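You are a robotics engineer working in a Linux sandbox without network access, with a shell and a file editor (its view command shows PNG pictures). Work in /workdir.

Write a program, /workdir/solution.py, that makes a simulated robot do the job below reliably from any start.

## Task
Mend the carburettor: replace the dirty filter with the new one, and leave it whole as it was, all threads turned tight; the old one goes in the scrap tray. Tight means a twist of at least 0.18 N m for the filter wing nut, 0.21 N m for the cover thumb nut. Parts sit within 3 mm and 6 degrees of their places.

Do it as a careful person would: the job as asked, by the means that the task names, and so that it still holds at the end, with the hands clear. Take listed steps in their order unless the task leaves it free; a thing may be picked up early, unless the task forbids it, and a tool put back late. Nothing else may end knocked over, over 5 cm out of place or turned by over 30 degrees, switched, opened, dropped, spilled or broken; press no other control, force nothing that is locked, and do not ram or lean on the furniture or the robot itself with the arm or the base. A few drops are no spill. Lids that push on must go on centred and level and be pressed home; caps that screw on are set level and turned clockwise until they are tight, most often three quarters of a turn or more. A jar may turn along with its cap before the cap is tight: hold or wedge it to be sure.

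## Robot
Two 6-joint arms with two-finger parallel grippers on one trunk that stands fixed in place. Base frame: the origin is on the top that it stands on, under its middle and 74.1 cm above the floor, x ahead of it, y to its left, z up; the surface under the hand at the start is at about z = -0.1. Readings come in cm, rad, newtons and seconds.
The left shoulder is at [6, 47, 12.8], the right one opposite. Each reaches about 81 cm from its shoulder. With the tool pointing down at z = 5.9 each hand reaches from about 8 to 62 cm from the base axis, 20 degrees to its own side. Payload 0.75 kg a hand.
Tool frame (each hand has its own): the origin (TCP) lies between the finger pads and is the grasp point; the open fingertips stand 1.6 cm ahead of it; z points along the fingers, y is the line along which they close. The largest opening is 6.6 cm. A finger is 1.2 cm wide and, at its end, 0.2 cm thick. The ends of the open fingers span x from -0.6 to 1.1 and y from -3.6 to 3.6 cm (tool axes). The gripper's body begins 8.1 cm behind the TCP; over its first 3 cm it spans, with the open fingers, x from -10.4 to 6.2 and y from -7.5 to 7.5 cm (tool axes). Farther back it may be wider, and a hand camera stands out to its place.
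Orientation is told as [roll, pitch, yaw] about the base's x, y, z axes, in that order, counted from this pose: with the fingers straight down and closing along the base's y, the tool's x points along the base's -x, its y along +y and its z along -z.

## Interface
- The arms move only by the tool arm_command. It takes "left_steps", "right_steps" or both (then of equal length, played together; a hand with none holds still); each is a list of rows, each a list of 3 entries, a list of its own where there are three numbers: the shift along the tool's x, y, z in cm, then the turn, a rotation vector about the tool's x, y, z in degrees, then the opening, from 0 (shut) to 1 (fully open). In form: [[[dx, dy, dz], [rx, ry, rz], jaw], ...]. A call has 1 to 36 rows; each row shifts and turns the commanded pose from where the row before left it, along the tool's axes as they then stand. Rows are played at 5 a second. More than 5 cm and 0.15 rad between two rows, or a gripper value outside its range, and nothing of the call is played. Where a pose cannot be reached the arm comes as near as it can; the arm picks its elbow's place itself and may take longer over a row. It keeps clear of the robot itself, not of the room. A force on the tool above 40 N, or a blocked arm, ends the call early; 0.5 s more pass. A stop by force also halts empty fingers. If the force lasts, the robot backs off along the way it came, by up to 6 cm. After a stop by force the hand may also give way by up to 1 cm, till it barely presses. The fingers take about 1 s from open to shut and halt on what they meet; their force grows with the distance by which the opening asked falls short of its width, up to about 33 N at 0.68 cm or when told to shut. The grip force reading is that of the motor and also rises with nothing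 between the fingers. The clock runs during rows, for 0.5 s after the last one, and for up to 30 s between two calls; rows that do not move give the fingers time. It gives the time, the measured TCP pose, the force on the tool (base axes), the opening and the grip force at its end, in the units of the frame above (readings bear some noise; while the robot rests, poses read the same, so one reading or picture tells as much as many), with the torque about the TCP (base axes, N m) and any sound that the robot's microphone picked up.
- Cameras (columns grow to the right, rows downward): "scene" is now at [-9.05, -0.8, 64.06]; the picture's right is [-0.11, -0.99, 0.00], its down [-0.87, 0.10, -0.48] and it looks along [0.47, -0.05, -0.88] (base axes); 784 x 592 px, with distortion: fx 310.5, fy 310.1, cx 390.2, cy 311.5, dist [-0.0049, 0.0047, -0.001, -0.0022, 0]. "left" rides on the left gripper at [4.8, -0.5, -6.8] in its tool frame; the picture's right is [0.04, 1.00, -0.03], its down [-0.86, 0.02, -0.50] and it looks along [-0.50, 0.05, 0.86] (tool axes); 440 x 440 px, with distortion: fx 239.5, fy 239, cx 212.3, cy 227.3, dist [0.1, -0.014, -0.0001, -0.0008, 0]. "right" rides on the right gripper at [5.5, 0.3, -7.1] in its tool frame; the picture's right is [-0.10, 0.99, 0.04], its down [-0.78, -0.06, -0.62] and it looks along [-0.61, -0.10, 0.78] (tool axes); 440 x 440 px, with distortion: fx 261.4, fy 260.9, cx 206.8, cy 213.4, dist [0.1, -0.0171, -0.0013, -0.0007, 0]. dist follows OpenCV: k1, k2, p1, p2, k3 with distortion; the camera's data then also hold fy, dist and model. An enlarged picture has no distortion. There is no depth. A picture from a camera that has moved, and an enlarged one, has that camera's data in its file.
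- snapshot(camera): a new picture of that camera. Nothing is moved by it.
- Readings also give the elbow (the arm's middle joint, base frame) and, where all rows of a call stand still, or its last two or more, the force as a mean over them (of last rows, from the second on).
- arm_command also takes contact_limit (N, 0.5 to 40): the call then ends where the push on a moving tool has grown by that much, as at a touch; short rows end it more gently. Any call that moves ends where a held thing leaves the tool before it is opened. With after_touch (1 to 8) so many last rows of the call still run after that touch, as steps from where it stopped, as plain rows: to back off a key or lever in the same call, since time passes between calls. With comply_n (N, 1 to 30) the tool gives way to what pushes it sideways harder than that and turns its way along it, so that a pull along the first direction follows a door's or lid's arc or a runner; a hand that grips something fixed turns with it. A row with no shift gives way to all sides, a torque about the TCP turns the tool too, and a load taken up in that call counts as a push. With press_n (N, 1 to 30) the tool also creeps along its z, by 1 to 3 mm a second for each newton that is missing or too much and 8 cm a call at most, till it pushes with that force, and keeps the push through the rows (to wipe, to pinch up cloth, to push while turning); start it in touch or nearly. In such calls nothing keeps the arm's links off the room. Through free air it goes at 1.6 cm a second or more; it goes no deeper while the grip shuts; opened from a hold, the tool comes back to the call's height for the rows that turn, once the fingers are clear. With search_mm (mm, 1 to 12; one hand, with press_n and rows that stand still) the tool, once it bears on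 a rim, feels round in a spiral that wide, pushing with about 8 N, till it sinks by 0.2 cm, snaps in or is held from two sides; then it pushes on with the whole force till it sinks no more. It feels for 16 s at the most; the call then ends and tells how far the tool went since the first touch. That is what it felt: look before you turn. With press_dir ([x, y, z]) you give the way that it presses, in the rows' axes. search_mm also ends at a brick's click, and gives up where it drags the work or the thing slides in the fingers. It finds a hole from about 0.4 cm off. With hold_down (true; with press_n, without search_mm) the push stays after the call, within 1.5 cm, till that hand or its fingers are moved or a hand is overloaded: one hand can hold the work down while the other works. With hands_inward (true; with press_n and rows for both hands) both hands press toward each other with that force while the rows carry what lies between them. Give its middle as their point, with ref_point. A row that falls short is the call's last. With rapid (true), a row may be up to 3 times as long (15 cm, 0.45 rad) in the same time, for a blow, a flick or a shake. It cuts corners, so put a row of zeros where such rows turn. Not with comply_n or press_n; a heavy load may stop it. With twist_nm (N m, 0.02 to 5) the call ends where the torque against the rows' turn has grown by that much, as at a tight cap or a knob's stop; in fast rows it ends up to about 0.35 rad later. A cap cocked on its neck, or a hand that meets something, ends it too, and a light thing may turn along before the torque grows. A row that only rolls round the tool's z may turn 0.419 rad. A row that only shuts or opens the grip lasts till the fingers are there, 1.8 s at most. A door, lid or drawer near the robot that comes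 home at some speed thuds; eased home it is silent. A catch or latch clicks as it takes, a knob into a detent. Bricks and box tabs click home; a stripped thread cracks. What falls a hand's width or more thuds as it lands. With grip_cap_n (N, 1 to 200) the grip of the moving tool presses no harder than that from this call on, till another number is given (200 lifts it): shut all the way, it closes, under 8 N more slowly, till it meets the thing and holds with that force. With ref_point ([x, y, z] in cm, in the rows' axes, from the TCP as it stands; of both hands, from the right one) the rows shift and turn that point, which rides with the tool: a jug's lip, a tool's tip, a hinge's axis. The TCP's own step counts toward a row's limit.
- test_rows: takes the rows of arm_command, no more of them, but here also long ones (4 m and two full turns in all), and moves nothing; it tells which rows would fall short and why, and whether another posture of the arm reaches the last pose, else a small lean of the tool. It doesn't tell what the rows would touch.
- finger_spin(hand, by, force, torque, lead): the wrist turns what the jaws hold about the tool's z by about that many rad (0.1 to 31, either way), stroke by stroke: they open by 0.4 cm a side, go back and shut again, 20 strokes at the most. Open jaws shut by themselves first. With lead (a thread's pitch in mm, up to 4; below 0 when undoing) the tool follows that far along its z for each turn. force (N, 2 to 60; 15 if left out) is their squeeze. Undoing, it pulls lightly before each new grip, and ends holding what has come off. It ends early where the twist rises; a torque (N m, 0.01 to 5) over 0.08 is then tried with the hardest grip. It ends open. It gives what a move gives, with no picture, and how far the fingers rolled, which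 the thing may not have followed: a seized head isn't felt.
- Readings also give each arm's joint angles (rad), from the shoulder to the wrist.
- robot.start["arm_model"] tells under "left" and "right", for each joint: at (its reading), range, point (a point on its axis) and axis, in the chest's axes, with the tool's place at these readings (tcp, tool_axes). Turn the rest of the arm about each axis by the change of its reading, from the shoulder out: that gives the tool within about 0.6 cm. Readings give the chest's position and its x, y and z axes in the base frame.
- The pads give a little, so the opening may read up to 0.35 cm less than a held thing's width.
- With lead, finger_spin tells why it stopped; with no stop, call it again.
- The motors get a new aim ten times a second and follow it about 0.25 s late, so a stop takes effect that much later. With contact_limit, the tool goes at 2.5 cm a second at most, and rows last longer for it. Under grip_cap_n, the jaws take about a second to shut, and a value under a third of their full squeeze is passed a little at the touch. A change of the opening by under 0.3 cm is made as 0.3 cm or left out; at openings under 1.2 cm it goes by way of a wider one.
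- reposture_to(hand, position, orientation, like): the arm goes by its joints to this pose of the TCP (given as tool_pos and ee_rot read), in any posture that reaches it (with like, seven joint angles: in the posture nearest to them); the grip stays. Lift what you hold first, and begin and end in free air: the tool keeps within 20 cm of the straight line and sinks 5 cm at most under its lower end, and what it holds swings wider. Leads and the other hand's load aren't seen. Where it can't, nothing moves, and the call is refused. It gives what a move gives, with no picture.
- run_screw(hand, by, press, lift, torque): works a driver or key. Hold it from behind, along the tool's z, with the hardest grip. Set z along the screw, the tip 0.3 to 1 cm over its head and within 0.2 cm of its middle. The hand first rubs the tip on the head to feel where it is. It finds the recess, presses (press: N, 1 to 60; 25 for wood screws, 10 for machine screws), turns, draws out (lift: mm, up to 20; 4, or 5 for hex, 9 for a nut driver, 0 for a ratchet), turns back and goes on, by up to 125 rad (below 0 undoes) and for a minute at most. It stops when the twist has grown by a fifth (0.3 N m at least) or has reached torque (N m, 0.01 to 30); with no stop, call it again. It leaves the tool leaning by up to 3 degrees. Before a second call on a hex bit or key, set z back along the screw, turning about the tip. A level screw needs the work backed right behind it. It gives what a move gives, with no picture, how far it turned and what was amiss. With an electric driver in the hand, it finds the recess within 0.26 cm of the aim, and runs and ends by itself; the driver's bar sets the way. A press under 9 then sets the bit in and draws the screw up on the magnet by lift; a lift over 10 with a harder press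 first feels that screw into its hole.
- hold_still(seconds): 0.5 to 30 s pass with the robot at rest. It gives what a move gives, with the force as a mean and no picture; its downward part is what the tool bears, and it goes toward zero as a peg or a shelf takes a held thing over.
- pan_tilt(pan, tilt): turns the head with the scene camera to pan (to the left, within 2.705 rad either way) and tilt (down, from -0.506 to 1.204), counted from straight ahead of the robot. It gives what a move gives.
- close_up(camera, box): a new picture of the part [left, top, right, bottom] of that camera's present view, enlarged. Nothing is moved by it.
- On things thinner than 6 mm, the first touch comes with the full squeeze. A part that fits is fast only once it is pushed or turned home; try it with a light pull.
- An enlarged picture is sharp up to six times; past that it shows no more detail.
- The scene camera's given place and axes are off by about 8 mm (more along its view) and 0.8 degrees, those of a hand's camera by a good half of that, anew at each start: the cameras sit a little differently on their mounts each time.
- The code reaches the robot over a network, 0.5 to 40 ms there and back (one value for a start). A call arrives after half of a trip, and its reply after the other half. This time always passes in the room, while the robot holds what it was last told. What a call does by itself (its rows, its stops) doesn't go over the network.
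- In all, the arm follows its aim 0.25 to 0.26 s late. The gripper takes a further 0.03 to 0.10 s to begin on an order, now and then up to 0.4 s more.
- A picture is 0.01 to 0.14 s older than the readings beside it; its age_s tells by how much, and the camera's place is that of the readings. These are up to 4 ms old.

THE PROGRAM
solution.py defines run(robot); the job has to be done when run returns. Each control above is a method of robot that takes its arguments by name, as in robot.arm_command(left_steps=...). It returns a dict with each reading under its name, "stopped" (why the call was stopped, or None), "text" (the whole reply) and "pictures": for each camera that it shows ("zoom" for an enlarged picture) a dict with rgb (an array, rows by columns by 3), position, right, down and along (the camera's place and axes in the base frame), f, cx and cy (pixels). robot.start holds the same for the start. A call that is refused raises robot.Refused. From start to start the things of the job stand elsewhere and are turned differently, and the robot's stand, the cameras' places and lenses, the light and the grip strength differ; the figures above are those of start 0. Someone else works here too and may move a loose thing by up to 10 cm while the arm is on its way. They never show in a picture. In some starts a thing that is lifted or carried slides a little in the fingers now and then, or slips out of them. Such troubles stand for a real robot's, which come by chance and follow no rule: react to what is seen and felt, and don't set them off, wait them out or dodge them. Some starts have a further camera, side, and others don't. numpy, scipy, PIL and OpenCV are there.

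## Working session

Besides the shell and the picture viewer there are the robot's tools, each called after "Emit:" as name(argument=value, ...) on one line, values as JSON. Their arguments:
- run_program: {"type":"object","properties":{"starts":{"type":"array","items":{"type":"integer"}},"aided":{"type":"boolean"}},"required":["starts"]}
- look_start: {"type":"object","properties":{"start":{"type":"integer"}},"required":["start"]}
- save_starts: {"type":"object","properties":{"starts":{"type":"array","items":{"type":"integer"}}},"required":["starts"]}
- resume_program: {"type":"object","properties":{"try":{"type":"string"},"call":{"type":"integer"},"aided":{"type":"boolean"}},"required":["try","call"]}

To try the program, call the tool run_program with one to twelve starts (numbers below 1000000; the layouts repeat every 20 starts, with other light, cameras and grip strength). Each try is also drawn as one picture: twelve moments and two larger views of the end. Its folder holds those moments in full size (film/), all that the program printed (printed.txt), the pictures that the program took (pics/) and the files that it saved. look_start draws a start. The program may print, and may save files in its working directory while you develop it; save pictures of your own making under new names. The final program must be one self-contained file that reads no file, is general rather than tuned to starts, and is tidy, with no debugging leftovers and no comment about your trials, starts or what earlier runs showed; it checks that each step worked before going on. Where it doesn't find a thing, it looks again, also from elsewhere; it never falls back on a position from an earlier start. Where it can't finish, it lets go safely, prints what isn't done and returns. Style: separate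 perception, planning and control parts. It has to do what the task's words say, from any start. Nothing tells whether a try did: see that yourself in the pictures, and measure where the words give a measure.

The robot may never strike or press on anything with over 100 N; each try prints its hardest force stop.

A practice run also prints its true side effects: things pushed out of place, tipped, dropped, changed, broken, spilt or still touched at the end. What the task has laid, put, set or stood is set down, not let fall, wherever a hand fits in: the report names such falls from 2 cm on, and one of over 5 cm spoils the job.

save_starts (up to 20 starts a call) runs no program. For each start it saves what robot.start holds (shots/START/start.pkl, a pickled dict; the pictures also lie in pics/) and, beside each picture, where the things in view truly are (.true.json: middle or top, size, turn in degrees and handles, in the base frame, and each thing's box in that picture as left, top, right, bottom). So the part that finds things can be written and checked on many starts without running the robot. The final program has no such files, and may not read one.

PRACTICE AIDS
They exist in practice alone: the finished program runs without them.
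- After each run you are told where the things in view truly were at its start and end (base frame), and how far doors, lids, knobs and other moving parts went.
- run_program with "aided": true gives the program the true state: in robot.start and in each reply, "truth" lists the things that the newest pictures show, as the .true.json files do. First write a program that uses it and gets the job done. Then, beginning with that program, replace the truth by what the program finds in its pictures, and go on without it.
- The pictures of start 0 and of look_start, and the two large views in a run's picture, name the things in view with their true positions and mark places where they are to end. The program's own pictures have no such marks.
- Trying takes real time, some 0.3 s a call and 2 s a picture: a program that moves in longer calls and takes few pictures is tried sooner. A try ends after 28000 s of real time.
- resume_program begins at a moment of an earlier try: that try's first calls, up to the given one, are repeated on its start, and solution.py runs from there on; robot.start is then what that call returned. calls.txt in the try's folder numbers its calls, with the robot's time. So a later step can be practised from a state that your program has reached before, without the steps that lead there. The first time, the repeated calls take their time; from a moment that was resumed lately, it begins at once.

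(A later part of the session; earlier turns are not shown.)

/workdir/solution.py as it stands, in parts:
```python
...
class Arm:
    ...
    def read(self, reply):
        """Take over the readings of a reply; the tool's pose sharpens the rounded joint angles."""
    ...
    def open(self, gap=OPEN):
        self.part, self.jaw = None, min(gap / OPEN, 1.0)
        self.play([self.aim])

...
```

```bash
cd /workdir && cat src/30_planning.py
```

```text
# ======================================================================================
# Planning: what is where, clear hand poses, routes and carries
# ======================================================================================

PADS = 0.9   # how far ahead of the TCP the middle of a grip lies
TIP_ROOM = 0.2   # between the fingertips and what a gripped part stands on
BENCH = np.array([20.0, 0.0, 0.0])   # the middle of the table before the robot
MARGINS = (0.7, -0.3)   # to the oversized obstacles: as a rule, and at a pinch
TIPS = np.array([0, 90, 180]) * DEG   # a tumbled part is righted by quarter turns
ROLLS = np.arange(-160, 161, 20) * DEG
TILTS = np.array([0, 10, 20, -10, 30, -20, -30, 45, -45]) * DEG

MAST = Shape([Solid(cylinder(4.7, -1, 10, sides=12)),
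              Solid(np.vstack([lathe((2.4, 8), sides=12), lathe((2.4, 55), sides=12) + (-14, 0, 0)]))])
ARM_BASE = Solid(cylinder(9.0, -14, 4, sides=12))
EASEL = Solid(slab([(-0.5, 0), (14.5, 27), (20, 27), (20, 0)], 43))
PLATE = Solid(cylinder(7.7, 0, 1.1, sides=12))
BODY = Solid(cylinder(5.3, 0, 9.4, sides=12))
STUD = Solid(cylinder(1.0, 0, STUD_HEIGHT, sides=12))
BULKS = {part: [Solid(cylinder(1.03 * norm(part.shape.corners[:, :2]).max(), 0, part.shape.height, sides=12))]
         for part in (THUMB_NUT, COVER, WING_NUT, DIRTY_FILTER, NEW_FILTER)}
BULKS[TRAY] = [Solid(wall * (side, side, 1)) for side in (-1, 1)
               for wall in (box(0.6, 11, 3.2) + (6.2, 0, 0), box(13, 0.6, 3.2) + (0, 5.2, 0))]


def hand_pose(position, yaw, tilt=0.0):
    """A pose with the fingers closing level; they point down, and by `tilt` along the yaw."""
    return pose(position, yaw * UP) @ about_y(np.pi - tilt)


def yaw_and_tilt(tool):
    yaw = bearing(tool[:, 1]) - np.pi / 2
    return yaw, np.arctan2(tool[:3, 2] @ heading(yaw), -tool[2, 2])


def hover_pose(tool):
    """From here the hand looks at a part before it closes in to the given pose."""
    return nudged(tool @ pose(-3 * UP), 2 * UP)


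def hand_spheres(gap):
    """Spheres (x, y, z, radius) that fill the gripper, in the tool's frame."""
    sections = ((1.3, -0.35, 0.35, 0.3), (0, -0.6, 0.6, 0.45), (-2, -1.0, 1.0, 0.8), (-4, -1.3, 1.4, 1.1),
                (-6.3, -1.6, 2.1, 1.3))
    fingers = [(x, side * (gap / 2 + r), z, r) for z, left, right, r in sections
               for x in (left, right) for side in (-1, 1)]
    rail = [(x, y, -9.7, 1.8) for x in (-1, 1) for y in (-6, -3, 0, 3, 6)]
    camera_and_motor = [(5.3, 0, -7.2, 1.5), (3.2, 0, -8.5, 1.2), (-8, 0, -12.6, 3.2), (-4.5, 0, -12.5, 2.4)]
    return np.array(fingers + rail + camera_and_motor + [(0, 0, z, 4.0) for z in (-13.5, -17, -20.5)])


@dataclass(frozen=True)
class Pick:
    """How the hand comes to a part."""
    part: Part
    grip: Grip
    yaw: float
    tilt: float = 0.0

    def tool(self, place, aloft=0.0):
        """The hand's pose for gripping the part at this place, so far aloft, with the fingertips off the ground."""
        point = apply(place, self.grip.height * UP)
        depth = (FINGERTIPS[2] - PADS) * np.cos(self.tilt) + max(np.sin(self.tilt) * np.array([-0.6, 0.8]))
        point[2] = max(point[2], self.part.shape.footing(place)[2] - aloft + depth + TIP_ROOM)
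        return hand_pose(point, self.yaw, self.tilt) @ pose(-PADS * UP)

    def aligned(self, place):
        """The pick turned to the nearest yaw that the grip allows at this place."""
        if lies(place):
            wanted = bearing(place[:, 2])
        else:
            wanted = self.yaw if self.grip.yaw is None else bearing(place[:, 0]) + self.grip.yaw
        return replace(self, yaw=self.yaw + wrap(wanted - self.yaw, np.pi))


def lies(place):
    return abs(place[2, 2]) < 0.8


@dataclass(frozen=True)
class Site:
    """Where a part is taken from or put."""
    footing: np.ndarray
    lift: float = 3.0      # how far it must rise there to be free
    on_stud: bool = False
    tip: float = 0.0       # by what angle it is tipped when it is put
    yaw: float = 0.0       # of the hand that puts it

    def tool(self, part, hold):
        """The hand's pose for having a part here that it holds like that."""
        yaw, tilt = yaw_and_tilt(inverse(hold))
        turned = about_z(self.yaw) @ about_y(np.copysign(self.tip, tilt)) @ about_z(-yaw)
        return part.shape.resting(self.footing, turned) @ inverse(hold)


@dataclass
class World:
    """What is known of the bench. A thing that is not held is fitted, has a place or is missing."""
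    shoulders: list
    carburettor: np.ndarray = None
    leaflet: np.ndarray = None
    fitted: list = field(default_factory=list)
    places: dict = field(default_factory=dict)
    misses: dict = field(default_factory=dict)   # for a thing, where it was lost and where it was sought in vain

    @property
    def axis(self):
        """Where the stud's axis meets the table."""
        return self.carburettor[:3, 3]

    def seat(self, part):
        return pose(self.axis + part.seat * UP)

    def place_of(self, part):
        return self.seat(part) if part in self.fitted else self.places[part]

    def remove(self, part):
        self.places.pop(part, None)
        self.fitted = [other for other in self.fitted if other is not part]

    def miss(self, part, position):
        self.misses.setdefault(part, []).append(self.under(position))
        self.remove(part)

    def under(self, point):
        return np.r_[point[:2], self.axis[2]]

    def ground_levels(self, point):
        """How high over the table a thing may rest at this point: in the tray or on the carburettor's plate."""
        raised = [self.axis] + ([self.places[TRAY][:3, 3]] if TRAY in self.places else [])
        return (0.0, 0.35, 0.7) if norm(point - raised).min() < 7 else (0.0,)

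    def stud_site(self, part):
        return Site(self.axis + part.seat * UP, STUD_HEIGHT + 1.2 - part.seat, on_stud=True)

    def tray_site(self):
        return Site(apply(self.places[TRAY], 0.35 * UP), 4.5)

    def site_at(self, part, place):
        footing = part.shape.footing(place)
        return self.stud_site(part) if norm(self.under(footing) - self.axis) < 2 else Site(footing)

    def in_tray(self, part):
        local = apply(inverse(self.places[TRAY]), part.shape.footing(self.places[part]))
        return bool(np.all(np.abs(local) < (4.5, 3.5, 1.5)))

    def before_leaflet(self, points):
        local = apply(inverse(self.leaflet), points)
        return (local[:, 0] < 0) | (np.abs(local[:, 1]) > 25)

    def from_shoulders(self, points):
        return norm(points[:, None, :2] - np.array(self.shoulders)[:, :2]).min(axis=1)

    def on_bench(self, points):
        clear_of_robot = (points[:, 0] > -10) & (self.from_shoulders(points) > 11) & (norm(points[:, :2]) > 4.5)
        return clear_of_robot & self.before_leaflet(points)

    def may_lie(self, part, points):
        """At which of these points a thing can be: on the bench, and not where it has been missed twice."""
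        misses = sum(norm((points - miss)[:, :2]) < 2 for miss in self.misses.get(part, []))
        return self.on_bench(points) & (misses < 2)

    def tiles(self, near, radius):
        """The middles of discs that cover the bench, the nearest first."""
        steps = 1.35 * radius * np.array(sorted(itertools.product(range(-5, 6), range(-5, 6), [0]), key=norm))
        others = near + steps[1:]
        return [near, *others[self.on_bench(others) & (norm(others - BENCH) < 58)]]

    def obstacles(self, ignore=()):
        """(solid, place) pairs of everything but the ignored things; the stud stands for all that is on it."""
        found = [(solid, np.eye(4)) for solid in MAST.solids] + [(ARM_BASE, pose(s)) for s in self.shoulders]
        if self.carburettor is not None:
            found += [(EASEL, self.leaflet)]
            found += [(solid, self.carburettor) for solid in (PLATE, BODY, STUD) if solid not in ignore]
        things = [*self.places, *(() if STUD in ignore else self.fitted)]
        return found + [(solid, self.place_of(part)) for part in things if part not in ignore for solid in BULKS[part]]

    def blockers(self, sought):
        """(shape, place) pairs of what may hide the sought thing."""
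        others = [part for part in (*self.places, *self.fitted) if part not in (sought, TRAY)]
        fixed = [(BARE_STUD, self.carburettor), (MAST, np.eye(4))]
        return fixed + [(part.shape, self.place_of(part)) for part in others]


class Planner:
    """Plans for one arm among fixed obstacles; `load` are points of what it holds, in the tool's frame."""

    ROUTE_LEAN = 15 * DEG

    def __init__(self, kinematics, obstacles, gap=OPEN, load=()):
        self.kinematics = kinematics
        self.planes = np.vstack([solid.planes @ inverse(place) for solid, place in obstacles])
        self.firsts = np.cumsum([0] + [len(solid.planes) for solid, _ in obstacles[:-1]])
        self.spheres = np.vstack([hand_spheres(gap)] + [(*point, 0.0) for point in load])

    def distances(self, points):
        heights = points @ self.planes[:, :3].T + self.planes[:, 3]
        return np.maximum.reduceat(heights, self.firsts, axis=1).min(axis=1)

    def clearance(self, tool):
        q = self.kinematics.true_joints(tool)
        forearm = heading(q[0]) * np.sin(q[1] + q[2]) + UP * np.cos(q[1] + q[2])
        arm = apply(tool, -Kinematics.HAND * UP) - np.outer((6, 12, 18), forearm)
        distances = self.distances(np.vstack([apply(tool, self.spheres[:, :3]), arm]))
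        return (distances - np.r_[self.spheres[:, 3], 4, 4, 3]).min()

    def room(self, tools, most_lean=0.0):
        """The least clearance of these poses; minus infinity if one is out of reach."""
        least = np.inf
        for tool in tools:
            tool = self.kinematics.within_reach(tool, most_lean)
            if tool is None:
                return -np.inf
            least = min(least, self.clearance(tool))
        return least

    def polar(self, tool):
        """A pose as radius and bearing from the shoulder, height, roll against that bearing, and tilt."""
        yaw, tilt = yaw_and_tilt(tool)
        out = self.kinematics.outward(tool[:3, 3])
        return np.array([norm(tool[:2, 3] - self.kinematics.shoulder[:2]), out, tool[2, 3], wrap(yaw - out), tilt])

    def waypoint(self, radius, out, height, roll, tilt):
        """The pose with these polar coordinates, leant, levelled and drawn in as far as the arm needs; or None."""
        tilts = np.linspace(tilt, 0, 1 + int(abs(tilt) / (5 * DEG)))
        for nearer, levelled in itertools.product(np.arange(radius, radius - 20, -1.0), tilts):
            position = self.kinematics.shoulder * (1, 1, 0) + nearer * heading(out) + height * UP
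            tool = self.kinematics.within_reach(hand_pose(position, out + roll, levelled), self.ROUTE_LEAN)
            if tool is not None:
                return tool
        return None

    def path(self, corners, margins):
        """Poses from corner to corner, or None if a stretch comes nearer to something than its margin."""
        path = []
        for a, b, margin in zip(corners, corners[1:], margins):
            change = b - a
            steps = max(norm(change[:3] * (1, max(a[0], b[0]), 1)) / 1.8, np.abs(change[3:]).max() / 0.11)
            for corner in np.linspace(a, b, int(np.ceil(steps)) + 1)[1:]:
                path.append(self.waypoint(*corner))
                if path[-1] is None or self.clearance(path[-1]) < margin:
                    return None
        return path

    def route(self, start, goal):
        """Poses along a clear way: up, round the shoulder (drawn in if need be), and down."""
        first, last = self.polar(start), self.polar(goal)
        tight = np.array([self.clearance(start), self.clearance(goal)]) - 0.6
        ways = []
        if norm(start[:3, 3] - goal[:3, 3]) < 3 and np.abs(first - last)[3:].max() < 0.5:
            ways.append(([first, last], [min(2.5, *tight)]))
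        for margin, drawn_in, rise in itertools.product((2.5, 1.2, 0.3), (np.inf, 36, 27), (0, 2, 4, 7, 10, 15, 22)):
            up, down = (np.r_[end[:2], max(first[2], last[2]) + rise, end[3:]] for end in (first, last))
            inner = [np.r_[min(top[0], drawn_in), top[1:]] for top in (up, down)]
            leaving, arriving = np.minimum(tight, margin)
            ways.append(([first, up, *inner, down, last], [leaving, margin, margin, margin, arriving]))
        for corners, margins in ways:
            path = self.path(corners, margins)
            if path is not None:
                return path
        raise Trouble("no clear way for the arm")

    def ranked(self, options, tools, site, lean, margin):
        """The options whose hand poses will do for taking or putting a part at the site, the best first."""
        merits = []
        for tool in tools:
            room = self.room([nudged(tool, site.lift * UP), hover_pose(tool), tool], lean)
            roll = abs(self.polar(tool)[3])
            merits.append(min(room, 3.5) - 0.4 * roll if room > margin and roll < 150 * DEG else -np.inf)
        return [options[index] for index in np.argsort(merits)[::-1] if merits[index] > -np.inf]

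    def stroke(self, part, seat):
        """The widest span of yaws through which the hand can turn a nut on its seat."""
        yaws = self.kinematics.outward(seat[:3, 3]) + ROLLS
        clear = {yaw: self.room([Pick(part, part.grips[0], yaw).tool(seat)], part.lean) > 1.2 for yaw in yaws}
        longest = max((list(run) for free, run in itertools.groupby(yaws, clear.get) if free), key=len, default=[0.0])
        if longest[-1] - longest[0] < np.pi - 1e-6:
            raise Trouble(f"no room to turn the {part.name}")
        return longest[0], longest[-1]

    def viewpoints(self, mount, point, spots, tilts, count):
        """Hand poses, as unlike as can be, in which the point lies at one of these spots of the camera's frame."""
        tools = []
        for roll, tilt, spot in itertools.product(ROLLS[1::2], tilts, spots):
            tool = hand_pose((0, 0, 0), self.kinematics.outward(point) + roll, tilt)
            tool[:3, 3] = point - apply(tool @ mount, spot)
            if self.room([tool]) > 4.0 and abs(self.polar(tool)[3]) < ROLLS[-1]:
                tools.append(tool)
        if not tools:
            return []
        joints = np.array([self.kinematics.true_joints(tool) for tool in tools]) * (3, 2, 1, 2, 2, 0.8)
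        chosen = [norm(joints - np.median(joints, axis=0)).argmin()]
        while len(chosen) < min(count, len(tools)):
            chosen.append(norm(joints[:, None] - joints[chosen]).min(axis=1).argmax())
        return [tools[index] for index in chosen]


class Reach:
    """Tells how one arm can take and put parts in the world as it stands, with a margin to all else."""

    def __init__(self, kinematics, world, margin=MARGINS[0]):
        self.kinematics, self.world, self.margin = kinematics, world, margin

    def planner(self, *ignore):
        return Planner(self.kinematics, self.world.obstacles(ignore))

    def ranked(self, options, tools, part, site):
        planner = self.planner(part, PLATE, STUD if site.on_stud else None)
        return planner.ranked(options, tools, site, part.lean * site.on_stud, self.margin)

    def picks(self, part, place, grip, tilt):
        """The picks with this grip and tilt that will do, the best first."""
        yaws = self.kinematics.outward(place[:3, 3]) + ROLLS
        picks = [Pick(part, grip, yaw, tilt).aligned(place) for yaw in yaws]
        picks = list({round(wrap(pick.yaw), 3): pick for pick in picks}.values())
        return self.ranked(picks, [pick.tool(place) for pick in picks], part, self.world.site_at(part, place))

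    def stud_picks(self, part):
        """The picks with the least tilt of the hand for a part on the stud, the best first."""
        for tilt in TILTS:
            picks = self.picks(part, self.world.seat(part), replace(part.grips[0], yaw=None), tilt)
            if picks:
                return picks
        raise Trouble(f"no room to get at the {part.name}")

    def put(self, part, hold, site):
        """The site with the best yaw for putting a part there that is held like that, or None."""
        tilt = abs(yaw_and_tilt(site.tool(part, hold))[1])
        if tilt > (55 if not site.on_stud else 7 if part.pitch else 35) * DEG:
            return None
        sites = [replace(site, yaw=yaw) for yaw in self.kinematics.outward(site.footing) + ROLLS]
        return next(iter(self.ranked(sites, [option.tool(part, hold) for option in sites], part, site)), None)

    def free_sites(self, part, tip):
        """Bare places on the table between the arms: the handiest first, the cramped ones last."""
        world = self.world
        spots = np.array(list(itertools.product(np.arange(6, 41, 3.0), np.arange(-36, 37, 3.0), [world.axis[2]])))
        room = self.planner(part).distances(spots + 0.5 * UP) - part.shape.size / 2
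        cost = norm(spots - world.under(world.axis + self.kinematics.shoulder) / 2) + 3 * np.maximum(7.5 - room, 0)
        cramped = (room < 3.5) | (world.from_shoulders(spots) < 23)
        usable = (room > 1.2) & (world.from_shoulders(spots) > 19)
        return [Site(spots[index], tip=tip) for index in np.lexsort((cost, cramped)) if usable[index]]

    def parking(self, part, hold):
        """The handiest free site for a part that is held like that."""
        for free in itertools.chain.from_iterable(self.free_sites(part, tip) for tip in TIPS):
            site = self.put(part, hold, free)
            if site:
                return site
        raise Trouble(f"no free spot for the {part.name}")


@dataclass
class Carry:
    """One arm's taking of a part and putting it at a site, where it then has `place`."""
    reach: Reach
    pick: Pick
    site: Site
    place: np.ndarray


def carries(reaches, part, place, sites):
    """All ways to carry a part from its place to one of the sites, those with the least tilt of the hand first."""
    holds = []
    for grip, tilt, reach in itertools.product(part.grips[-1:] if lies(place) else part.grips, TILTS, reaches):
        for pick in reach.picks(part, place, grip, tilt)[:2 if lies(place) else 1]:
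            hold = inverse(pick.tool(place)) @ place
            slant = abs(yaw_and_tilt(inverse(hold))[1])
            if slant <= grip.most_tilt:
                holds.append((round(max(abs(tilt), slant) + 0.2 * (tilt < 0) + (not grip.firm), 1), reach, pick, hold))
    for _, reach, pick, hold in sorted(holds, key=lambda entry: entry[0]):
        for site in sites:
            site = reach.put(part, hold, site) if pick.grip.firm or not site.on_stud else None
            if site:
                yield Carry(reach, pick, site, site.tool(part, hold) @ hold)


def plan_carry(reaches, finishers, part, place, goal, stops):
    """The first carry of a way to the goal with so many stops on the table, or None.

    One of the finishers makes the last carry, and the part stands upright for it.
    """
    budget = iter(range(400))   # how many stops are tried in all

    def search(start, left):
        if left == 0:
            return next(carries(finishers, part, start, [goal]), None)
        options = carries(reaches, part, start, finishers[0].free_sites(part, TIPS[left - 1]))
        return next((carry for _, carry in zip(budget, options) if search(carry.place, left - 1)), None)

    return search(place, stops)
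```

```bash
cd /workdir && cat src/40_control.py src/45_skills.py
```

```text
# ======================================================================================
# Control: the moves of one arm
# ======================================================================================

class Arm:
    """Drives one arm by its joints, leading each by its sag and its friction."""

    SLIDING_LEAD = np.array([5.0, 10.5, 8.5, 1.5, 1.5, 5.0]) * 1e-3
    NUDGING_LEAD = np.array([4.5, 8.5, 6.0, 0.0, 0.0, 3.5]) * 1e-3
    CLOSE_ENOUGH = np.array([5.0, 8.0, np.inf, np.inf, np.inf, 30.0]) * 1e-3
    TOUCH = 8.0   # N read when the hand bears on something
    LOW = 0.2     # how far under its goal the hand may stay
    MOST_LEAN = 20 * DEG

    def __init__(self, robot, name):
        self.robot, self.name = robot, name
        start = robot.start
        self.kinematics = Kinematics(np.add(start["arm_model"][name]["point"][1], start["chest position"]).round(1))
        self.read(start)
        self.camera = Camera(robot, name, start["pictures"][name])
        self.mount = inverse(self.kinematics.nominal_pose(self.joints)) @ given_pose(start["pictures"][name])
        self.guess_aim()
        self.jaw = 1.0
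        self.part, self.hold = None, None   # the held part and its pose in the tool's frame

    # ---- readings

    def read(self, reply):
        """Take over the readings of a reply; the tool's pose sharpens the rounded joint angles."""
        def reading(key):
            return np.array(reply[f"{self.name}_{key}"], float)

        side, crank = (-1 if self.name == "left" else 1), Kinematics.ELBOW_CRANK
        angles = reading("joint angles")[[0, 1, 3, 4, 5, 6]] * (side, 1, 1, side, 1, side) + (0, crank, -crank, 0, 0, 0)
        tool = pose(reading("tool_pos"), Rotation.from_euler("xyz", reading("ee_rot")).as_rotvec()) @ about_y(np.pi)

        def disagreement(q):
            difference = inverse(tool) @ self.kinematics.nominal_pose(q)
            return np.r_[q - angles, difference[:3, 3] / 25, turn_of(difference)]

        self.joints = angles - np.linalg.lstsq(jacobian(disagreement, angles), disagreement(angles), rcond=None)[0]
        self.force, self.twist, self.gap = reading("ft_force"), reading("moment")[2], float(reading("finger_gap"))

    @property
    def tool(self):
        return self.kinematics.true_pose(self.joints)

    @property
    def height(self):
        return self.tool[2, 3]

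    def look(self, point, radius, blockers=()):
        data = self.camera.close_up(self.tool @ self.kinematics.camera_error @ self.mount, point, radius)
        camera = self.kinematics.true_camera(self.joints, given_pose(data))
        return Picture(data, camera, [(fingers_shape(self.gap), self.tool), *blockers], self.joints)

    # ---- aims

    @staticmethod
    def sag(q):
        upper, fore = np.sin(q[1]), np.sin(q[1] + q[2])
        return np.array([0, -13 * upper - 10 * fore, -12.3 * fore, 0, 0, 0]) * 1e-3

    @property
    def lead(self):
        return self.aim - self.sag(self.joints) - self.joints

    def guess_aim(self):
        """After a stop the robot holds the arm where it is, with an aim that is only roughly known."""
        self.aim, self.aim_known = self.joints + self.sag(self.joints), False
        self.commanded = self.kinematics.nominal_pose(self.aim)

    def play(self, aims, expected=None, **options):
        """Send aims for the joints as rows. True if they were stopped for the expected reason."""
        for first in range(0, len(aims), 36):
            rows = []
            for aim in aims[first:first + 36]:
                step = inverse(self.commanded) @ self.kinematics.nominal_pose(aim)
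                shift, turn = step[:3, 3].round(2), (turn_of(step) / DEG).round(2)   # as the robot rounds them
                rows.append([shift.tolist(), turn.tolist(), self.jaw])
                self.aim, self.commanded = aim, self.commanded @ pose(shift, turn * DEG)
            reply = self.robot.arm_command(**{f"{self.name}_steps": rows}, **options)
            self.read(reply)
            stop = reply["stopped"]
            if stop:
                self.guess_aim()
            if self.part and (self.gap < 0.15 or "left the tool" in (stop or "")):
                part, self.part = self.part, None
                raise Dropped(part, self.tool[:3, 3])
            if stop and expected is not None and expected in stop:
                return True
            if stop and "left the tool" not in stop:
                raise Trouble(stop)
            if stop:
                break
        return False

    def anchor(self):
        """In free air, give the robot an absolute aim, so that the relative rows count from a known one."""
        aim = np.clip(self.aim, Kinematics.LOWEST, Kinematics.HIGHEST)
        target = self.kinematics.nominal_pose(aim) @ about_y(np.pi)
        self.read(self.robot.reposture_to(hand=self.name, position=target[:3, 3].tolist(),
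                                          orientation=Rotation.from_matrix(target[:3, :3]).as_euler("xyz").tolist()))
        self.aim, self.aim_known, self.commanded = aim, True, self.kinematics.nominal_pose(aim)

    def relax(self):
        self.play([self.joints + self.sag(self.joints)])

    # ---- moves

    def follow(self, path):
        """Go through these poses as far as they are within reach."""
        lead, last, aims = self.lead, self.joints, []
        for wanted in path:
            tool = self.kinematics.within_reach(wanted, self.MOST_LEAN)
            if tool is None:
                break
            goal = self.kinematics.true_joints(tool)
            step = inverse(self.kinematics.true_pose(last)) @ tool
            for q in np.linspace(last, goal, 2 + int(max(norm(step[:3, 3]) / 2.5, norm(turn_of(step)) / 0.1)))[1:]:
                lead = np.clip(lead + 4 * (q - last), -self.SLIDING_LEAD, self.SLIDING_LEAD)
                aims.append(q + self.sag(q) + lead)
                last = q
        self.play(aims)

    def glide(self, goal, step=0.7):
        start = self.tool
        change = inverse(start) @ goal
        shares = np.linspace(0, 1, 2 + int(norm(change[:3, 3]) / step))[1:]
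        self.follow([start @ pose(change[:3, 3] * share, turn_of(change) * share) for share in shares])

    def settle(self, goal, across, over, point=(0, 0, PADS)):
        """Nudge the joints until this point of the tool is within `across` of the goal's and at most `over` above it.

        With `over` None only the wrist is used, so that a downward push is kept.
        """
        leant = self.kinematics.within_reach(goal, self.MOST_LEAN)
        target, joints = apply(goal, point), self.kinematics.true_joints(goal if leant is None else leant)
        for attempt in range(16):
            error = target - apply(self.tool, point)
            lenience = 1 + 0.06 * attempt
            level = over is None or error[2] < self.LOW and (-error[2] < over * lenience or self.force[2] > self.TOUCH)
            if level and norm(error[:2]) < across * lenience:
                return
            slope = jacobian(lambda q: apply(self.kinematics.true_pose(q), point), self.joints)
            change, lead = np.zeros(6), self.lead
            if over is not None:
                change = np.where(np.abs(joints - self.joints) > self.CLOSE_ENOUGH, joints - self.joints, 0)
                rise = (error - slope @ change)[2]
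                change[2] = rise / slope[2, 2] if rise > self.LOW or -rise > over and not level else 0
                lead[:3] *= np.where(change[:3] == 0, 0.7, 1)
            wrist = np.linalg.lstsq(slope[:2, 3:5], (error - slope @ change)[:2], rcond=None)[0]
            change[3:5] = np.where(np.abs(wrist) * Kinematics.HAND > 0.6 * across, np.clip(wrist, -0.03, 0.03), 0)
            way = np.sign(change)
            lead = np.where(way == 0, lead, way * np.maximum(way * lead - 0.4 * np.abs(change), self.NUDGING_LEAD))
            self.play([self.joints + self.sag(self.joints) + change + np.clip(lead, -0.03, 0.03)])
            if norm(self.force) > 22:
                return

    def lower(self, goal, beyond, hole=None, entry=np.inf):
        """Step straight down to the goal and at most `beyond` past it. True if the hand comes to bear on something.

        `hole` is a point of the tool that is kept centred, with most care where the hand is `entry` over the goal.
        """
        rise = self.height - goal[2, 3]
        while rise > -beyond:
            entering = abs(rise - entry - 0.3) < 0.7
            rise -= 0.2 if entering or rise < 0.8 else 0.5
            self.glide(nudged(goal, rise * UP))
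            if hole is not None:
                self.settle(goal, 0.06 if entering else 0.18, None, hole)
            if self.force[2] > self.TOUCH and self.height - goal[2, 3] - rise > 0.15:
                return True
        return False

    def roll(self, angle, step=20 * DEG, **options):
        """Turn the hand about its own axis, clockwise from above. True if a twist stopped it."""
        turns = np.linspace(0, angle, 1 + int(np.ceil(abs(angle) / step)))[1:]
        return self.play([self.aim + (0, 0, 0, 0, 0, turn) for turn in turns], "torque", **options)

    def wind_up(self, twist, end):
        """Turn on in small steps until this twist lasts or the wrist is at `end`.

        Returns the greatest twist that was read at two steps running.
        """
        lasting, last = 0.0, self.twist
        for _ in range(20):
            if lasting > twist or self.joints[5] > end:
                break
            self.roll((1 if last > twist else 2) * DEG)
            lasting, last = max(lasting, min(last, self.twist)), self.twist
        return lasting

    def tug(self):
        """Pull lightly upward. True if the held part comes along."""
        height = self.height
        self.glide(nudged(self.tool, 0.7 * UP))
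        if self.height > height + 0.35:
            return True
        self.relax()
        return False

    def feel_in(self):
        """Let the robot feel round under a light push until the held part sinks."""
        self.play([self.aim] * 5, "", press_n=6, search_mm=5)
        self.guess_aim()
        self.anchor()

    # ---- fingers

    def open(self, gap=OPEN):
        self.part, self.jaw = None, min(gap / OPEN, 1.0)
        self.play([self.aim])

    def shut(self, force):
        self.jaw = 0.0
        self.play([self.aim], grip_cap_n=force)


# ======================================================================================
# Control: looking, taking, putting and screwing
# ======================================================================================

class Worker:
    """What one arm can do at the bench."""

    REST = (24, 0, 18)   # from the shoulder: clear of the bench and of the mast camera's view
    VIEWS = ((0, -1, 13), (0, -3, 17), (-5, -3, 16), (5, -3, 16), (0, 2, 24))   # in the camera's frame
    TIGHT, AIMED_TWIST = 0.28, 0.34   # N m, with room for the reading's error over the least that is asked

    def __init__(self, arm, world):
        self.arm, self.world = arm, world
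        self.reach = Reach(arm.kinematics, world)

    # ---- going and looking

    def travel(self, goal):
        """Go to a pose by a way that is clear for the hand and for what it holds."""
        arm = self.arm
        if not arm.aim_known:
            arm.anchor()
        load = apply(arm.hold, BULKS[arm.part][0].corners) if arm.part else ()
        arm.follow(Planner(arm.kinematics, self.world.obstacles(), arm.gap, load).route(arm.tool, goal))

    def rest(self):
        self.travel(hand_pose(self.arm.kinematics.shoulder + self.REST, 0))

    def look(self, part, guess, radius):
        """A picture of the hand's camera in which to seek a thing near the guess."""
        middle = apply(guess, part.shape.middle)
        return self.arm.look(middle, 0.65 * part.shape.size + radius, self.world.blockers(part))

    def sight(self, part, guess, radius, **options):
        """Where the hand's camera sees a thing near the guess, or None."""
        sighting = locate(self.look(part, guess, radius), part.shape, guess, radius, fineness=FINE, **options)
        return sighting and sighting.place

    def sight_resting(self, part, guess, radius, **options):
        """Where the hand's camera sees a thing that rests near the guess in any way, or None."""
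        footing = self.world.under(part.shape.footing(guess))
        sighting = locate_resting(self.look(part, guess, radius), part, footing, radius,
                                  fineness=FINE, heights=self.world.ground_levels(footing), **options)
        return sighting and sighting.place

    def sight_loose(self, part):
        """Bring the place of a thing on the table up to date, and return it."""
        world, guess = self.world, self.world.places[part]
        place = self.sight_resting(part, guess, 2)
        if place is None:
            world.miss(part, guess[:3, 3])
            raise Trouble(f"the {part.name} is not where it was")
        world.places[part] = place
        world.misses.pop(part, None)
        return place

    def sight_fitted(self, part):
        """Where a part sits on the stud, or None."""
        seat = self.world.seat(part)
        if part.pitch:
            heights = np.arange(-0.3, STUD_HEIGHT - part.seat + 0.2, 0.12)
            return self.sight(part, seat, 0.2, freedom=ON_THREAD, heights=heights, least=0.35)
        return self.sight(part, seat, 0.4, freedom=ON_STUD, heights=np.arange(-0.3, 1.7, 0.15), least=0.35)

    def seek_on_stud(self, part):
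        """Look for a part on the stud, from several sides if need be. Returns its place or None."""
        for pick in self.reach.stud_picks(part)[:9:3]:
            self.travel(hover_pose(pick.tool(self.world.seat(part))))
            place = self.sight_fitted(part)
            if place is not None:
                return place
        return None

    def inspect(self, part):
        """The place of a part that should be on the stud."""
        place = self.seek_on_stud(part)
        if place is None:
            self.world.miss(part, self.world.axis)
            raise Trouble(f"the {part.name} is not to be seen on the stud")
        return place

    def is_seated(self, part):
        place = self.inspect(part)
        return norm(place[:3, 3] - self.world.seat(part)[:3, 3]) < 0.35 and norm(place[:2, 2]) < 3 * DEG

    def lookouts(self, spot):
        """Hand poses from which its camera looks down on a spot of the table."""
        tilts = np.array([-15, 0, 15]) * DEG
        return self.reach.planner().viewpoints(self.arm.mount, spot, [(0, -5, 24), (0, -7, 33)], tilts, 3)

    # ---- calibrating

    def calibrate(self, views):
        """Calibrate the arm on the closed carburettor. Returns where it finds that, and its sightings."""
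        arm, place, sightings = self.arm, self.world.carburettor, []
        viewpoints = partial(self.reach.planner().viewpoints, arm.mount, self.world.axis + 17 * UP, self.VIEWS)
        for tool in viewpoints(np.arange(-15, 46, 15) * DEG, 2 * views) + viewpoints([60 * DEG], views):
            self.travel(tool)
            doubt = 1.5 if len(sightings) > 2 else 4.0
            picture = arm.look(apply(place, 16 * UP), 6 + doubt)
            sighting = locate(picture, CARBURETTOR, place, doubt, ROUGHLY_STANDING, FINE,
                              heights=np.linspace(-0.5, 0.5, 5) * doubt, least=0.55)
            if sighting:
                sightings.append(sighting)
                place, errors = calibrate(arm.kinematics, arm.mount, sightings)
                while max(errors) > 2 and len(sightings) > 1:
                    del sightings[np.argmax(errors)]
                    place, errors = calibrate(arm.kinematics, arm.mount, sightings)
                if len(sightings) == views:
                    break
        if len(sightings) < 4:
            raise Trouble(f"the {arm.name} hand's camera does not make out the carburettor")
        return place, sightings

    def touch_cover(self):
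        """Touch the cover's deck with a finger on either side of its knob; returns the joints at the touch."""
        arm, deck = self.arm, self.world.axis + COVER_DECK * UP
        goal = hand_pose(deck, self.reach.stud_picks(THUMB_NUT)[0].yaw) @ pose(-FINGERTIPS)
        self.travel(nudged(goal, 5 * UP))
        arm.open(AJAR)
        arm.glide(nudged(goal, 2.5 * UP))
        if not arm.lower(nudged(goal, 0.5 * UP), 2.0):
            raise Trouble("the cover is not to be felt")
        touch = arm.joints
        arm.glide(hover_pose(goal))
        arm.open()
        return touch

    # ---- taking

    def clasp(self, pick, place, aloft=0.0):
        """Close in on a part and grip it; the gap of the fingers tells whether they have it."""
        arm, part, tool = self.arm, pick.part, pick.tool(place, aloft)
        arm.glide(tool)
        arm.settle(tool, *((0.04, 0.08) if part.pitch else (0.12, 0.15)))
        arm.shut(pick.grip.force)
        if abs(arm.gap - pick.grip.width) > 0.3:
            raise Trouble(f"the fingers missed the {part.name}")
        arm.part, arm.hold = part, inverse(arm.tool) @ place

    def lift(self):
        """Lift the held part clear of where it stands."""
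        arm, part, place = self.arm, self.arm.part, self.arm.tool @ self.arm.hold
        site = self.world.site_at(part, place)
        goal = nudged(arm.tool, (site.footing - part.shape.footing(place) + site.lift) * UP)
        for extra in (0, 0.5, 1.0):
            if arm.height < goal[2, 3] - 0.5:
                arm.glide(nudged(goal, extra * UP), 0.4)
        if arm.height < goal[2, 3] - 0.5:
            raise Trouble(f"the {part.name} does not come up")
        self.world.remove(part)

    def take(self, pick):
        """Take a part and lift it. False if it turns out to lie otherwise than the pick was planned for."""
        world, part = self.world, pick.part
        expected = world.place_of(part)
        planned = pick.tool(expected)
        self.travel(hover_pose(planned))
        if part in world.fitted:
            place = self.sight_fitted(part)
            if place is None:
                place = self.inspect(part)
                self.travel(hover_pose(planned))
        else:
            place = self.sight_loose(part)
            pick = pick.aligned(place)
            change = inverse(planned) @ pick.tool(place)
            if norm(change[:3, 3]) > 0.7 or max(norm(turn_of(change)), norm(place[:, 2] - expected[:, 2])) > 15 * DEG:
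                return False
        self.arm.glide(nudged(pick.tool(place), UP))
        self.clasp(pick, place)
        self.lift()
        return True

    def check_hold(self):
        """See whether the held part has slid in the fingers."""
        arm = self.arm
        place = self.sight(arm.part, arm.tool @ arm.hold, 0.8, freedom=IN_HAND, heights=np.arange(-4, 3) * 0.2,
                           turned=False)
        if place is not None:
            arm.hold = inverse(arm.tool) @ place

    # ---- putting

    def carry_to(self, site):
        """Bring the held part over a site. Returns the hand's pose for having it there."""
        arm = self.arm
        self.travel(nudged(site.tool(arm.part, arm.hold), site.lift * UP))
        self.check_hold()
        return site.tool(arm.part, arm.hold)

    def let_go(self):
        self.arm.relax()
        self.arm.open()
        self.arm.glide(hover_pose(self.arm.tool))

    def set_down(self, site):
        """Lower the held part until it stands at the site, then let go of it."""
        arm, part = self.arm, self.arm.part
        goal = self.carry_to(site)
        if not arm.lower(goal, 1.8) or abs(arm.height - goal[2, 3]) > 1.1:
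            raise Trouble(f"the {part.name} does not come to stand")
        self.world.places[part] = nudged(goal @ arm.hold, (arm.tool - goal)[:3, 3] * (1, 1, 0))
        self.let_go()

    def park(self):
        """Set the held part down on a free spot of the table."""
        self.set_down(self.reach.parking(self.arm.part, self.arm.hold))

    def slip_on(self, site, slack):
        """Lower the held part onto the stud until it rests within `slack` of its seat."""
        arm, part = self.arm, self.arm.part
        goal = self.carry_to(site)
        if part.pitch and (norm(arm.hold[:2, 3]) > 0.4 or norm(arm.hold[:2, 2]) > 8 * DEG):
            raise Trouble(f"the {part.name} has slid in the fingers")
        arm.settle(nudged(goal, (site.lift - 0.5) * UP), 0.06, 0.2, apply(arm.hold, part.hole * UP))
        for _ in range(3):
            arm.lower(goal, 0.8, apply(arm.hold, part.hole * UP), STUD_HEIGHT - part.seat - part.hole)
            self.check_hold()
            if (arm.tool @ arm.hold)[2, 3] < site.footing[2] + slack:
                return
            goal = site.tool(part, arm.hold)
            arm.feel_in()
        raise Trouble(f"the {part.name} does not go down on the stud")

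    def fit(self, site):
        self.slip_on(site, 0.35)
        self.world.fitted.append(self.arm.part)
        self.let_go()

    # ---- nuts

    def strokes(self, part, way):
        """Grip the nut on the stud again and again; yields how far it may then be turned (`way` 1 is clockwise)."""
        arm, seat, grip = self.arm, self.world.seat(part), part.turning_grip(way)
        end, start = self.reach.planner(STUD).stroke(part, seat)[::way]
        place = self.inspect(part)
        rise, spin = place[2, 3] - seat[2, 3], bearing(place[:, 0])
        for _ in range(28):
            arm.open(AJAR)
            aloft = max(rise, 0)
            place = nudged(seat, aloft * UP, spin * UP)
            pick = Pick(part, grip, start if grip.yaw is None else start - way * np.pi / 2).aligned(place)
            arm.roll(arm.kinematics.true_joints(pick.tool(place))[5] - arm.joints[5])
            self.clasp(pick, place, aloft)
            before = arm.joints[5]
            yield pick.yaw - end
            if arm.gap < grip.width - 0.3:
                raise Trouble(f"the fingers slid off the {part.name}")
            turned = arm.joints[5] - before
            rise, spin = rise - part.pitch * turned / (2 * np.pi), spin - turned
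            arm.relax()
        raise Trouble(f"the {part.name} turns without end")

    def unscrew(self, part):
        """Turn a nut back until it comes along with a light pull, and lift it off."""
        for angle in self.strokes(part, -1):
            self.arm.roll(angle, 12 * DEG, twist_nm=0.8)
            if self.arm.tug():
                return self.lift()

    def start_thread(self):
        """Set the held nut on the stud and turn it until the thread holds it."""
        arm, part = self.arm, self.arm.part
        end, start = self.reach.planner(STUD).stroke(part, self.world.seat(part))
        for _ in range(3):
            self.slip_on(replace(self.world.stud_site(part), yaw=start), 1.3)
            self.world.fitted.append(part)
            arm.roll(start - end, 8 * DEG, twist_nm=0.2)
            if not arm.tug():
                return self.let_go()
            self.lift()
        raise Trouble(f"the thread of the {part.name} does not take")

    def tighten(self, part):
        """Run a nut down until it stops, then twist it tight with two grips running. Returns the twist that it bore.

        What is read while the nut runs free counts as friction.
        """
        arm, free_run, borne = self.arm, [], [0.0]
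        for angle in self.strokes(part, 1):
            end = arm.joints[5] + angle
            if borne[-1] > self.TIGHT or arm.roll(angle - 20 * DEG, 6 * DEG, twist_nm=0.2):
                friction = np.median(free_run) if free_run else 0.15
                borne.append(arm.wind_up(self.AIMED_TWIST + friction, end) - friction)
                if min(borne[-2:]) > self.TIGHT:
                    self.let_go()
                    return borne[-1]
            else:
                free_run.append(abs(arm.twist))
                if len(free_run) == 1 and arm.tug():
                    self.lift()
                    raise Trouble(f"the {part.name} is not on the thread")

    # ---- after a trouble

    def back_off(self):
        """Get the hand into free air. It keeps a loose part that it holds."""
        if self.arm.part is None or self.arm.part in self.world.fitted:
            self.let_go()
        else:
            self.lift()
```

```bash
cd /workdir && cat src/50_job.py
```

```text
# ======================================================================================
# The job
# ======================================================================================

class Job:
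    TRIES = 12

    def __init__(self, robot):
        arms = [Arm(robot, name) for name in ("left", "right")]
        self.world = World([arm.kinematics.shoulder for arm in arms])
        self.workers = [Worker(arm, self.world) for arm in arms]
        self.scene = SceneCamera(robot)
        self.busy = None     # the worker whose arm is over the bench
        self.upset = False   # whether a trouble has broken off its work
        self.troubles = (Trouble, robot.Refused)

    @property
    def fitter(self):
        """The worker nearest to the carburettor."""
        return self.workers[0]

    def holder(self, part):
        return next((worker for worker in self.workers if worker.arm.part is part), None)

    def engage(self, worker):
        """Clear the bench for a worker, or for the mast camera if it is None."""
        if self.busy not in (None, worker):
            self.busy.rest()
        self.busy = worker
        return worker

    # ---- getting to know the bench

    def survey(self):
        """Find the leaflet and the carburettor with the mast camera."""
        world = self.world
        for worker in self.workers:
            worker.rest()
        for pan in (0, 0.4, -0.4):
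            leaflet = locate(self.scene.turn(pan, 1.0), LEAFLET, pose((40, 0, 0)), 35, ROUGHLY_STANDING, FINE)
            if not leaflet:
                continue
            world.leaflet = leaflet.place
            picture = self.scene.look(20 * heading(2 * pan), 33)
            sighting = locate(picture, CARBURETTOR, pose(BENCH), 35, UPRIGHT, heights=(-2.5, 0, 2),
                              allowed=world.before_leaflet)
            if sighting:
                along = picture.camera[:3, 2]
                world.carburettor = nudged(sighting.place, -along * sighting.place[2, 3] / along[2])
                world.fitted = [DIRTY_FILTER, WING_NUT, COVER, THUMB_NUT]
                return
        raise Trouble("the carburettor is not to be seen")

    def adopt(self, carburettor):
        """Bring all that the mast camera tells into line with a better place of the carburettor."""
        world = self.world
        shift = carburettor[:3, 3] - world.axis
        world.carburettor, world.leaflet = carburettor, nudged(world.leaflet, shift)
        self.scene.shift = self.scene.shift + shift

    def calibrate(self):
        """Calibrate both arms on the carburettor: by sight, and its height by touch."""
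        self.workers.sort(key=lambda worker: norm(worker.arm.kinematics.shoulder - self.world.axis))
        fitter, helper = self.workers
        place, sightings = self.engage(fitter).calibrate(9)
        self.adopt(place)
        self.adopt(calibrate(fitter.arm.kinematics, fitter.arm.mount, sightings, fitter.touch_cover())[0])
        place, _ = self.engage(helper).calibrate(6)
        helper.arm.kinematics.shift += self.world.axis - place[:3, 3]

    def views(self, part, near):
        """Pictures in which to seek a thing, the likeliest first, each with the middle and the radius of the search."""
        world, blockers = self.world, self.world.blockers(part)
        radius = 13 if part.pitch else 42
        for middle in world.tiles(near, radius):
            self.engage(None)
            yield self.scene.look(middle, 0.8 * radius, blockers), middle, radius
        for middle, worker in itertools.product(world.tiles(near, 20)[:5], self.workers):
            for tool in worker.lookouts(middle):
                self.engage(worker).travel(tool)
                yield worker.arm.look(middle, 20, blockers), middle, 22

    def confirm(self, part, place):
        """Whether a hand's camera, too, sees a thing at this place."""
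        for worker in self.workers:
            for tool in worker.lookouts(part.shape.footing(place))[:1]:
                self.engage(worker).travel(tool)
                return worker.sight_resting(part, place, 4, least=0.5) is not None
        return False

    def find(self, part):
        """Seek a thing whose place is not known: on the stud if it was lost there, then all over the bench."""
        world = self.world
        if part in world.places or part in world.fitted or self.holder(part):
            return
        near = world.misses[part][0] if part in world.misses else world.under(BENCH)
        if part in world.misses and part.grips and norm(near - world.axis) < 4:
            if self.engage(self.fitter).seek_on_stud(part) is not None:
                world.fitted.append(part)
                del world.misses[part]
                return
        for picture, middle, radius in self.views(part, near):
            sighting = locate_resting(picture, part, middle, radius, SURE, allowed=partial(world.may_lie, part))
            if sighting and (sighting.score >= SURE or self.confirm(part, sighting.place)):
                world.places[part] = sighting.place
                return
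        raise Trouble(f"the {part.name} is not to be seen")

    def review(self, part):
        """See with the mast camera whether a loose thing has been moved, and note where to."""
        world, place = self.world, self.world.places[part]
        picture = self.scene.look(place[:3, 3], 10 + part.shape.size / 2, world.blockers(part))
        sighting = locate(picture, part.shape, place, 12, least=0.55)
        moved = sighting and norm(part.shape.footing(sighting.place) - part.shape.footing(place)) > 1.5
        if moved:
            world.places[part] = sighting.place
        return moved

    def look_over(self):
        """Take the hands clear and see how the loose things stand."""
        self.engage(None)
        for part in self.world.places:
            self.review(part)

    # ---- moving parts

    def plan(self, part, goal, finishers):
        """The next carry on a part's way to the goal, its worker, and whether it is the last one."""
        for margin, stops in itertools.product(MARGINS, range(len(TIPS) + 1)):
            workers = {Reach(worker.arm.kinematics, self.world, margin): worker for worker in self.workers}
            last = [reach for reach, worker in workers.items() if worker in finishers]
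            carry = plan_carry(list(workers), last, part, self.world.place_of(part), goal, stops)
            if carry:
                return carry, workers[carry.reach], stops == 0
        raise Trouble(f"the {part.name} is out of reach")

    def fetch(self, part, goal, finishers):
        """Get a part into the hand of one of the finishers. Returns that one, and the goal with the hand's yaw."""
        holder = self.holder(part)
        if holder:
            self.engage(holder)
            site = None if goal.on_stud else holder.reach.put(part, holder.arm.hold, goal)
            if site:
                return holder, site
            holder.park()
        self.find(part)
        for _ in range(8):
            carry, worker, last = self.plan(part, goal, finishers)
            if self.engage(worker).take(carry.pick):
                if last:
                    return worker, carry.site
                worker.set_down(carry.site)
        raise Trouble(f"the {part.name} cannot be got hold of")

    def take_off(self, part):
        """Take a part off the stud and stand it on the table."""
        self.find(part)
        if part in self.world.fitted and part.pitch:
            self.engage(self.fitter).unscrew(part)
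        elif part in self.world.fitted:
            self.fetch(part, self.world.stud_site(part), [self.fitter])
        if self.holder(part):
            self.engage(self.holder(part)).park()

    def scrap(self, part):
        """Stand a part in the scrap tray."""
        world = self.world
        self.find(TRAY)
        self.find(part)
        if part in world.places and world.in_tray(part):
            return
        worker, site = self.fetch(part, world.tray_site(), self.workers)
        worker.carry_to(site)
        if self.review(TRAY):
            raise Trouble("the scrap tray has been moved")
        worker.set_down(site)
        worker.sight_loose(part)
        self.engage(None)
        self.review(TRAY)
        if not world.in_tray(part):
            raise Trouble(f"the {part.name} is not in the tray")

    def put_on(self, part):
        """Fit a part on the stud, tight if it is a nut, and see that it sits on its seat."""
        world, fitter = self.world, self.fitter
        self.find(part)
        if part not in world.fitted:
            _, site = self.fetch(part, world.stud_site(part), [fitter])
            if part.pitch:
                fitter.start_thread()
            else:
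                fitter.fit(site)
        if part.pitch:
            twist = self.engage(fitter).tighten(part)
            print(f"The {part.name} is tight: it bore a twist of {twist:.2f} N m.")
        if not self.engage(fitter).is_seated(part):
            self.take_off(part)
            raise Trouble(f"the {part.name} did not go down to its seat")

    def check_scrap(self, part):
        """See that a part is still in the tray, and put it back if it is not."""
        self.look_over()
        self.scrap(part)

    def withdraw(self):
        """Set down whatever is still held and take the hands clear."""
        for worker in self.workers:
            if worker.arm.part:
                self.engage(worker).park()
        self.engage(None)

    # ---- the order of the work

    def regroup(self):
        """After a trouble, take the hand clear and see how things stand."""
        if self.busy:
            self.busy.back_off()
        self.look_over()
        self.upset = False

    def persist(self, step):
        """Do a step; after a trouble, go on with it from where things then stand. True if it gets done."""
        for _ in range(self.TRIES):
            try:
                if self.upset:
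                    self.regroup()
                step()
                return True
            except self.troubles as trouble:
                print("Trouble:", trouble)
                self.upset = True
                if isinstance(trouble, Dropped):
                    self.world.miss(trouble.part, trouble.position)
        return False

    def steps(self):
        """The steps of the job in their order, as (name, action) pairs."""
        def each(verb, action, *parts):
            return [(f"{verb} the {part.name}", partial(action, part)) for part in parts]

        return [("find the carburettor", self.survey),
                ("calibrate the arms", self.calibrate),
                *each("find", self.find, TRAY, NEW_FILTER),
                *each("take off", self.take_off, THUMB_NUT, COVER, WING_NUT),
                *each("scrap", self.scrap, DIRTY_FILTER),
                *each("fit", self.put_on, NEW_FILTER, WING_NUT, COVER, THUMB_NUT),
                *each("check on", self.check_scrap, DIRTY_FILTER)]


def run(robot):
    job = Job(robot)
    steps = job.steps()
    while steps and job.persist(steps[0][1]):
        del steps[0]
    undone = [name for name, _ in steps]
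    if not job.persist(job.withdraw):
        undone.append("take the hands clear")
    print("Not done: " + "; ".join(undone) if undone else "Done.")
```

```bash
cd /workdir && cat src/*.py > solution.py && python -c "import ast;ast.parse(open('solution.py').read())" && cp solution.py backup/final_050.py && cp -r src backup/src_050 && md5sum solution.py
```

```text
9b6b6e40c07f69ef92adef5f05af3152  solution.py
```

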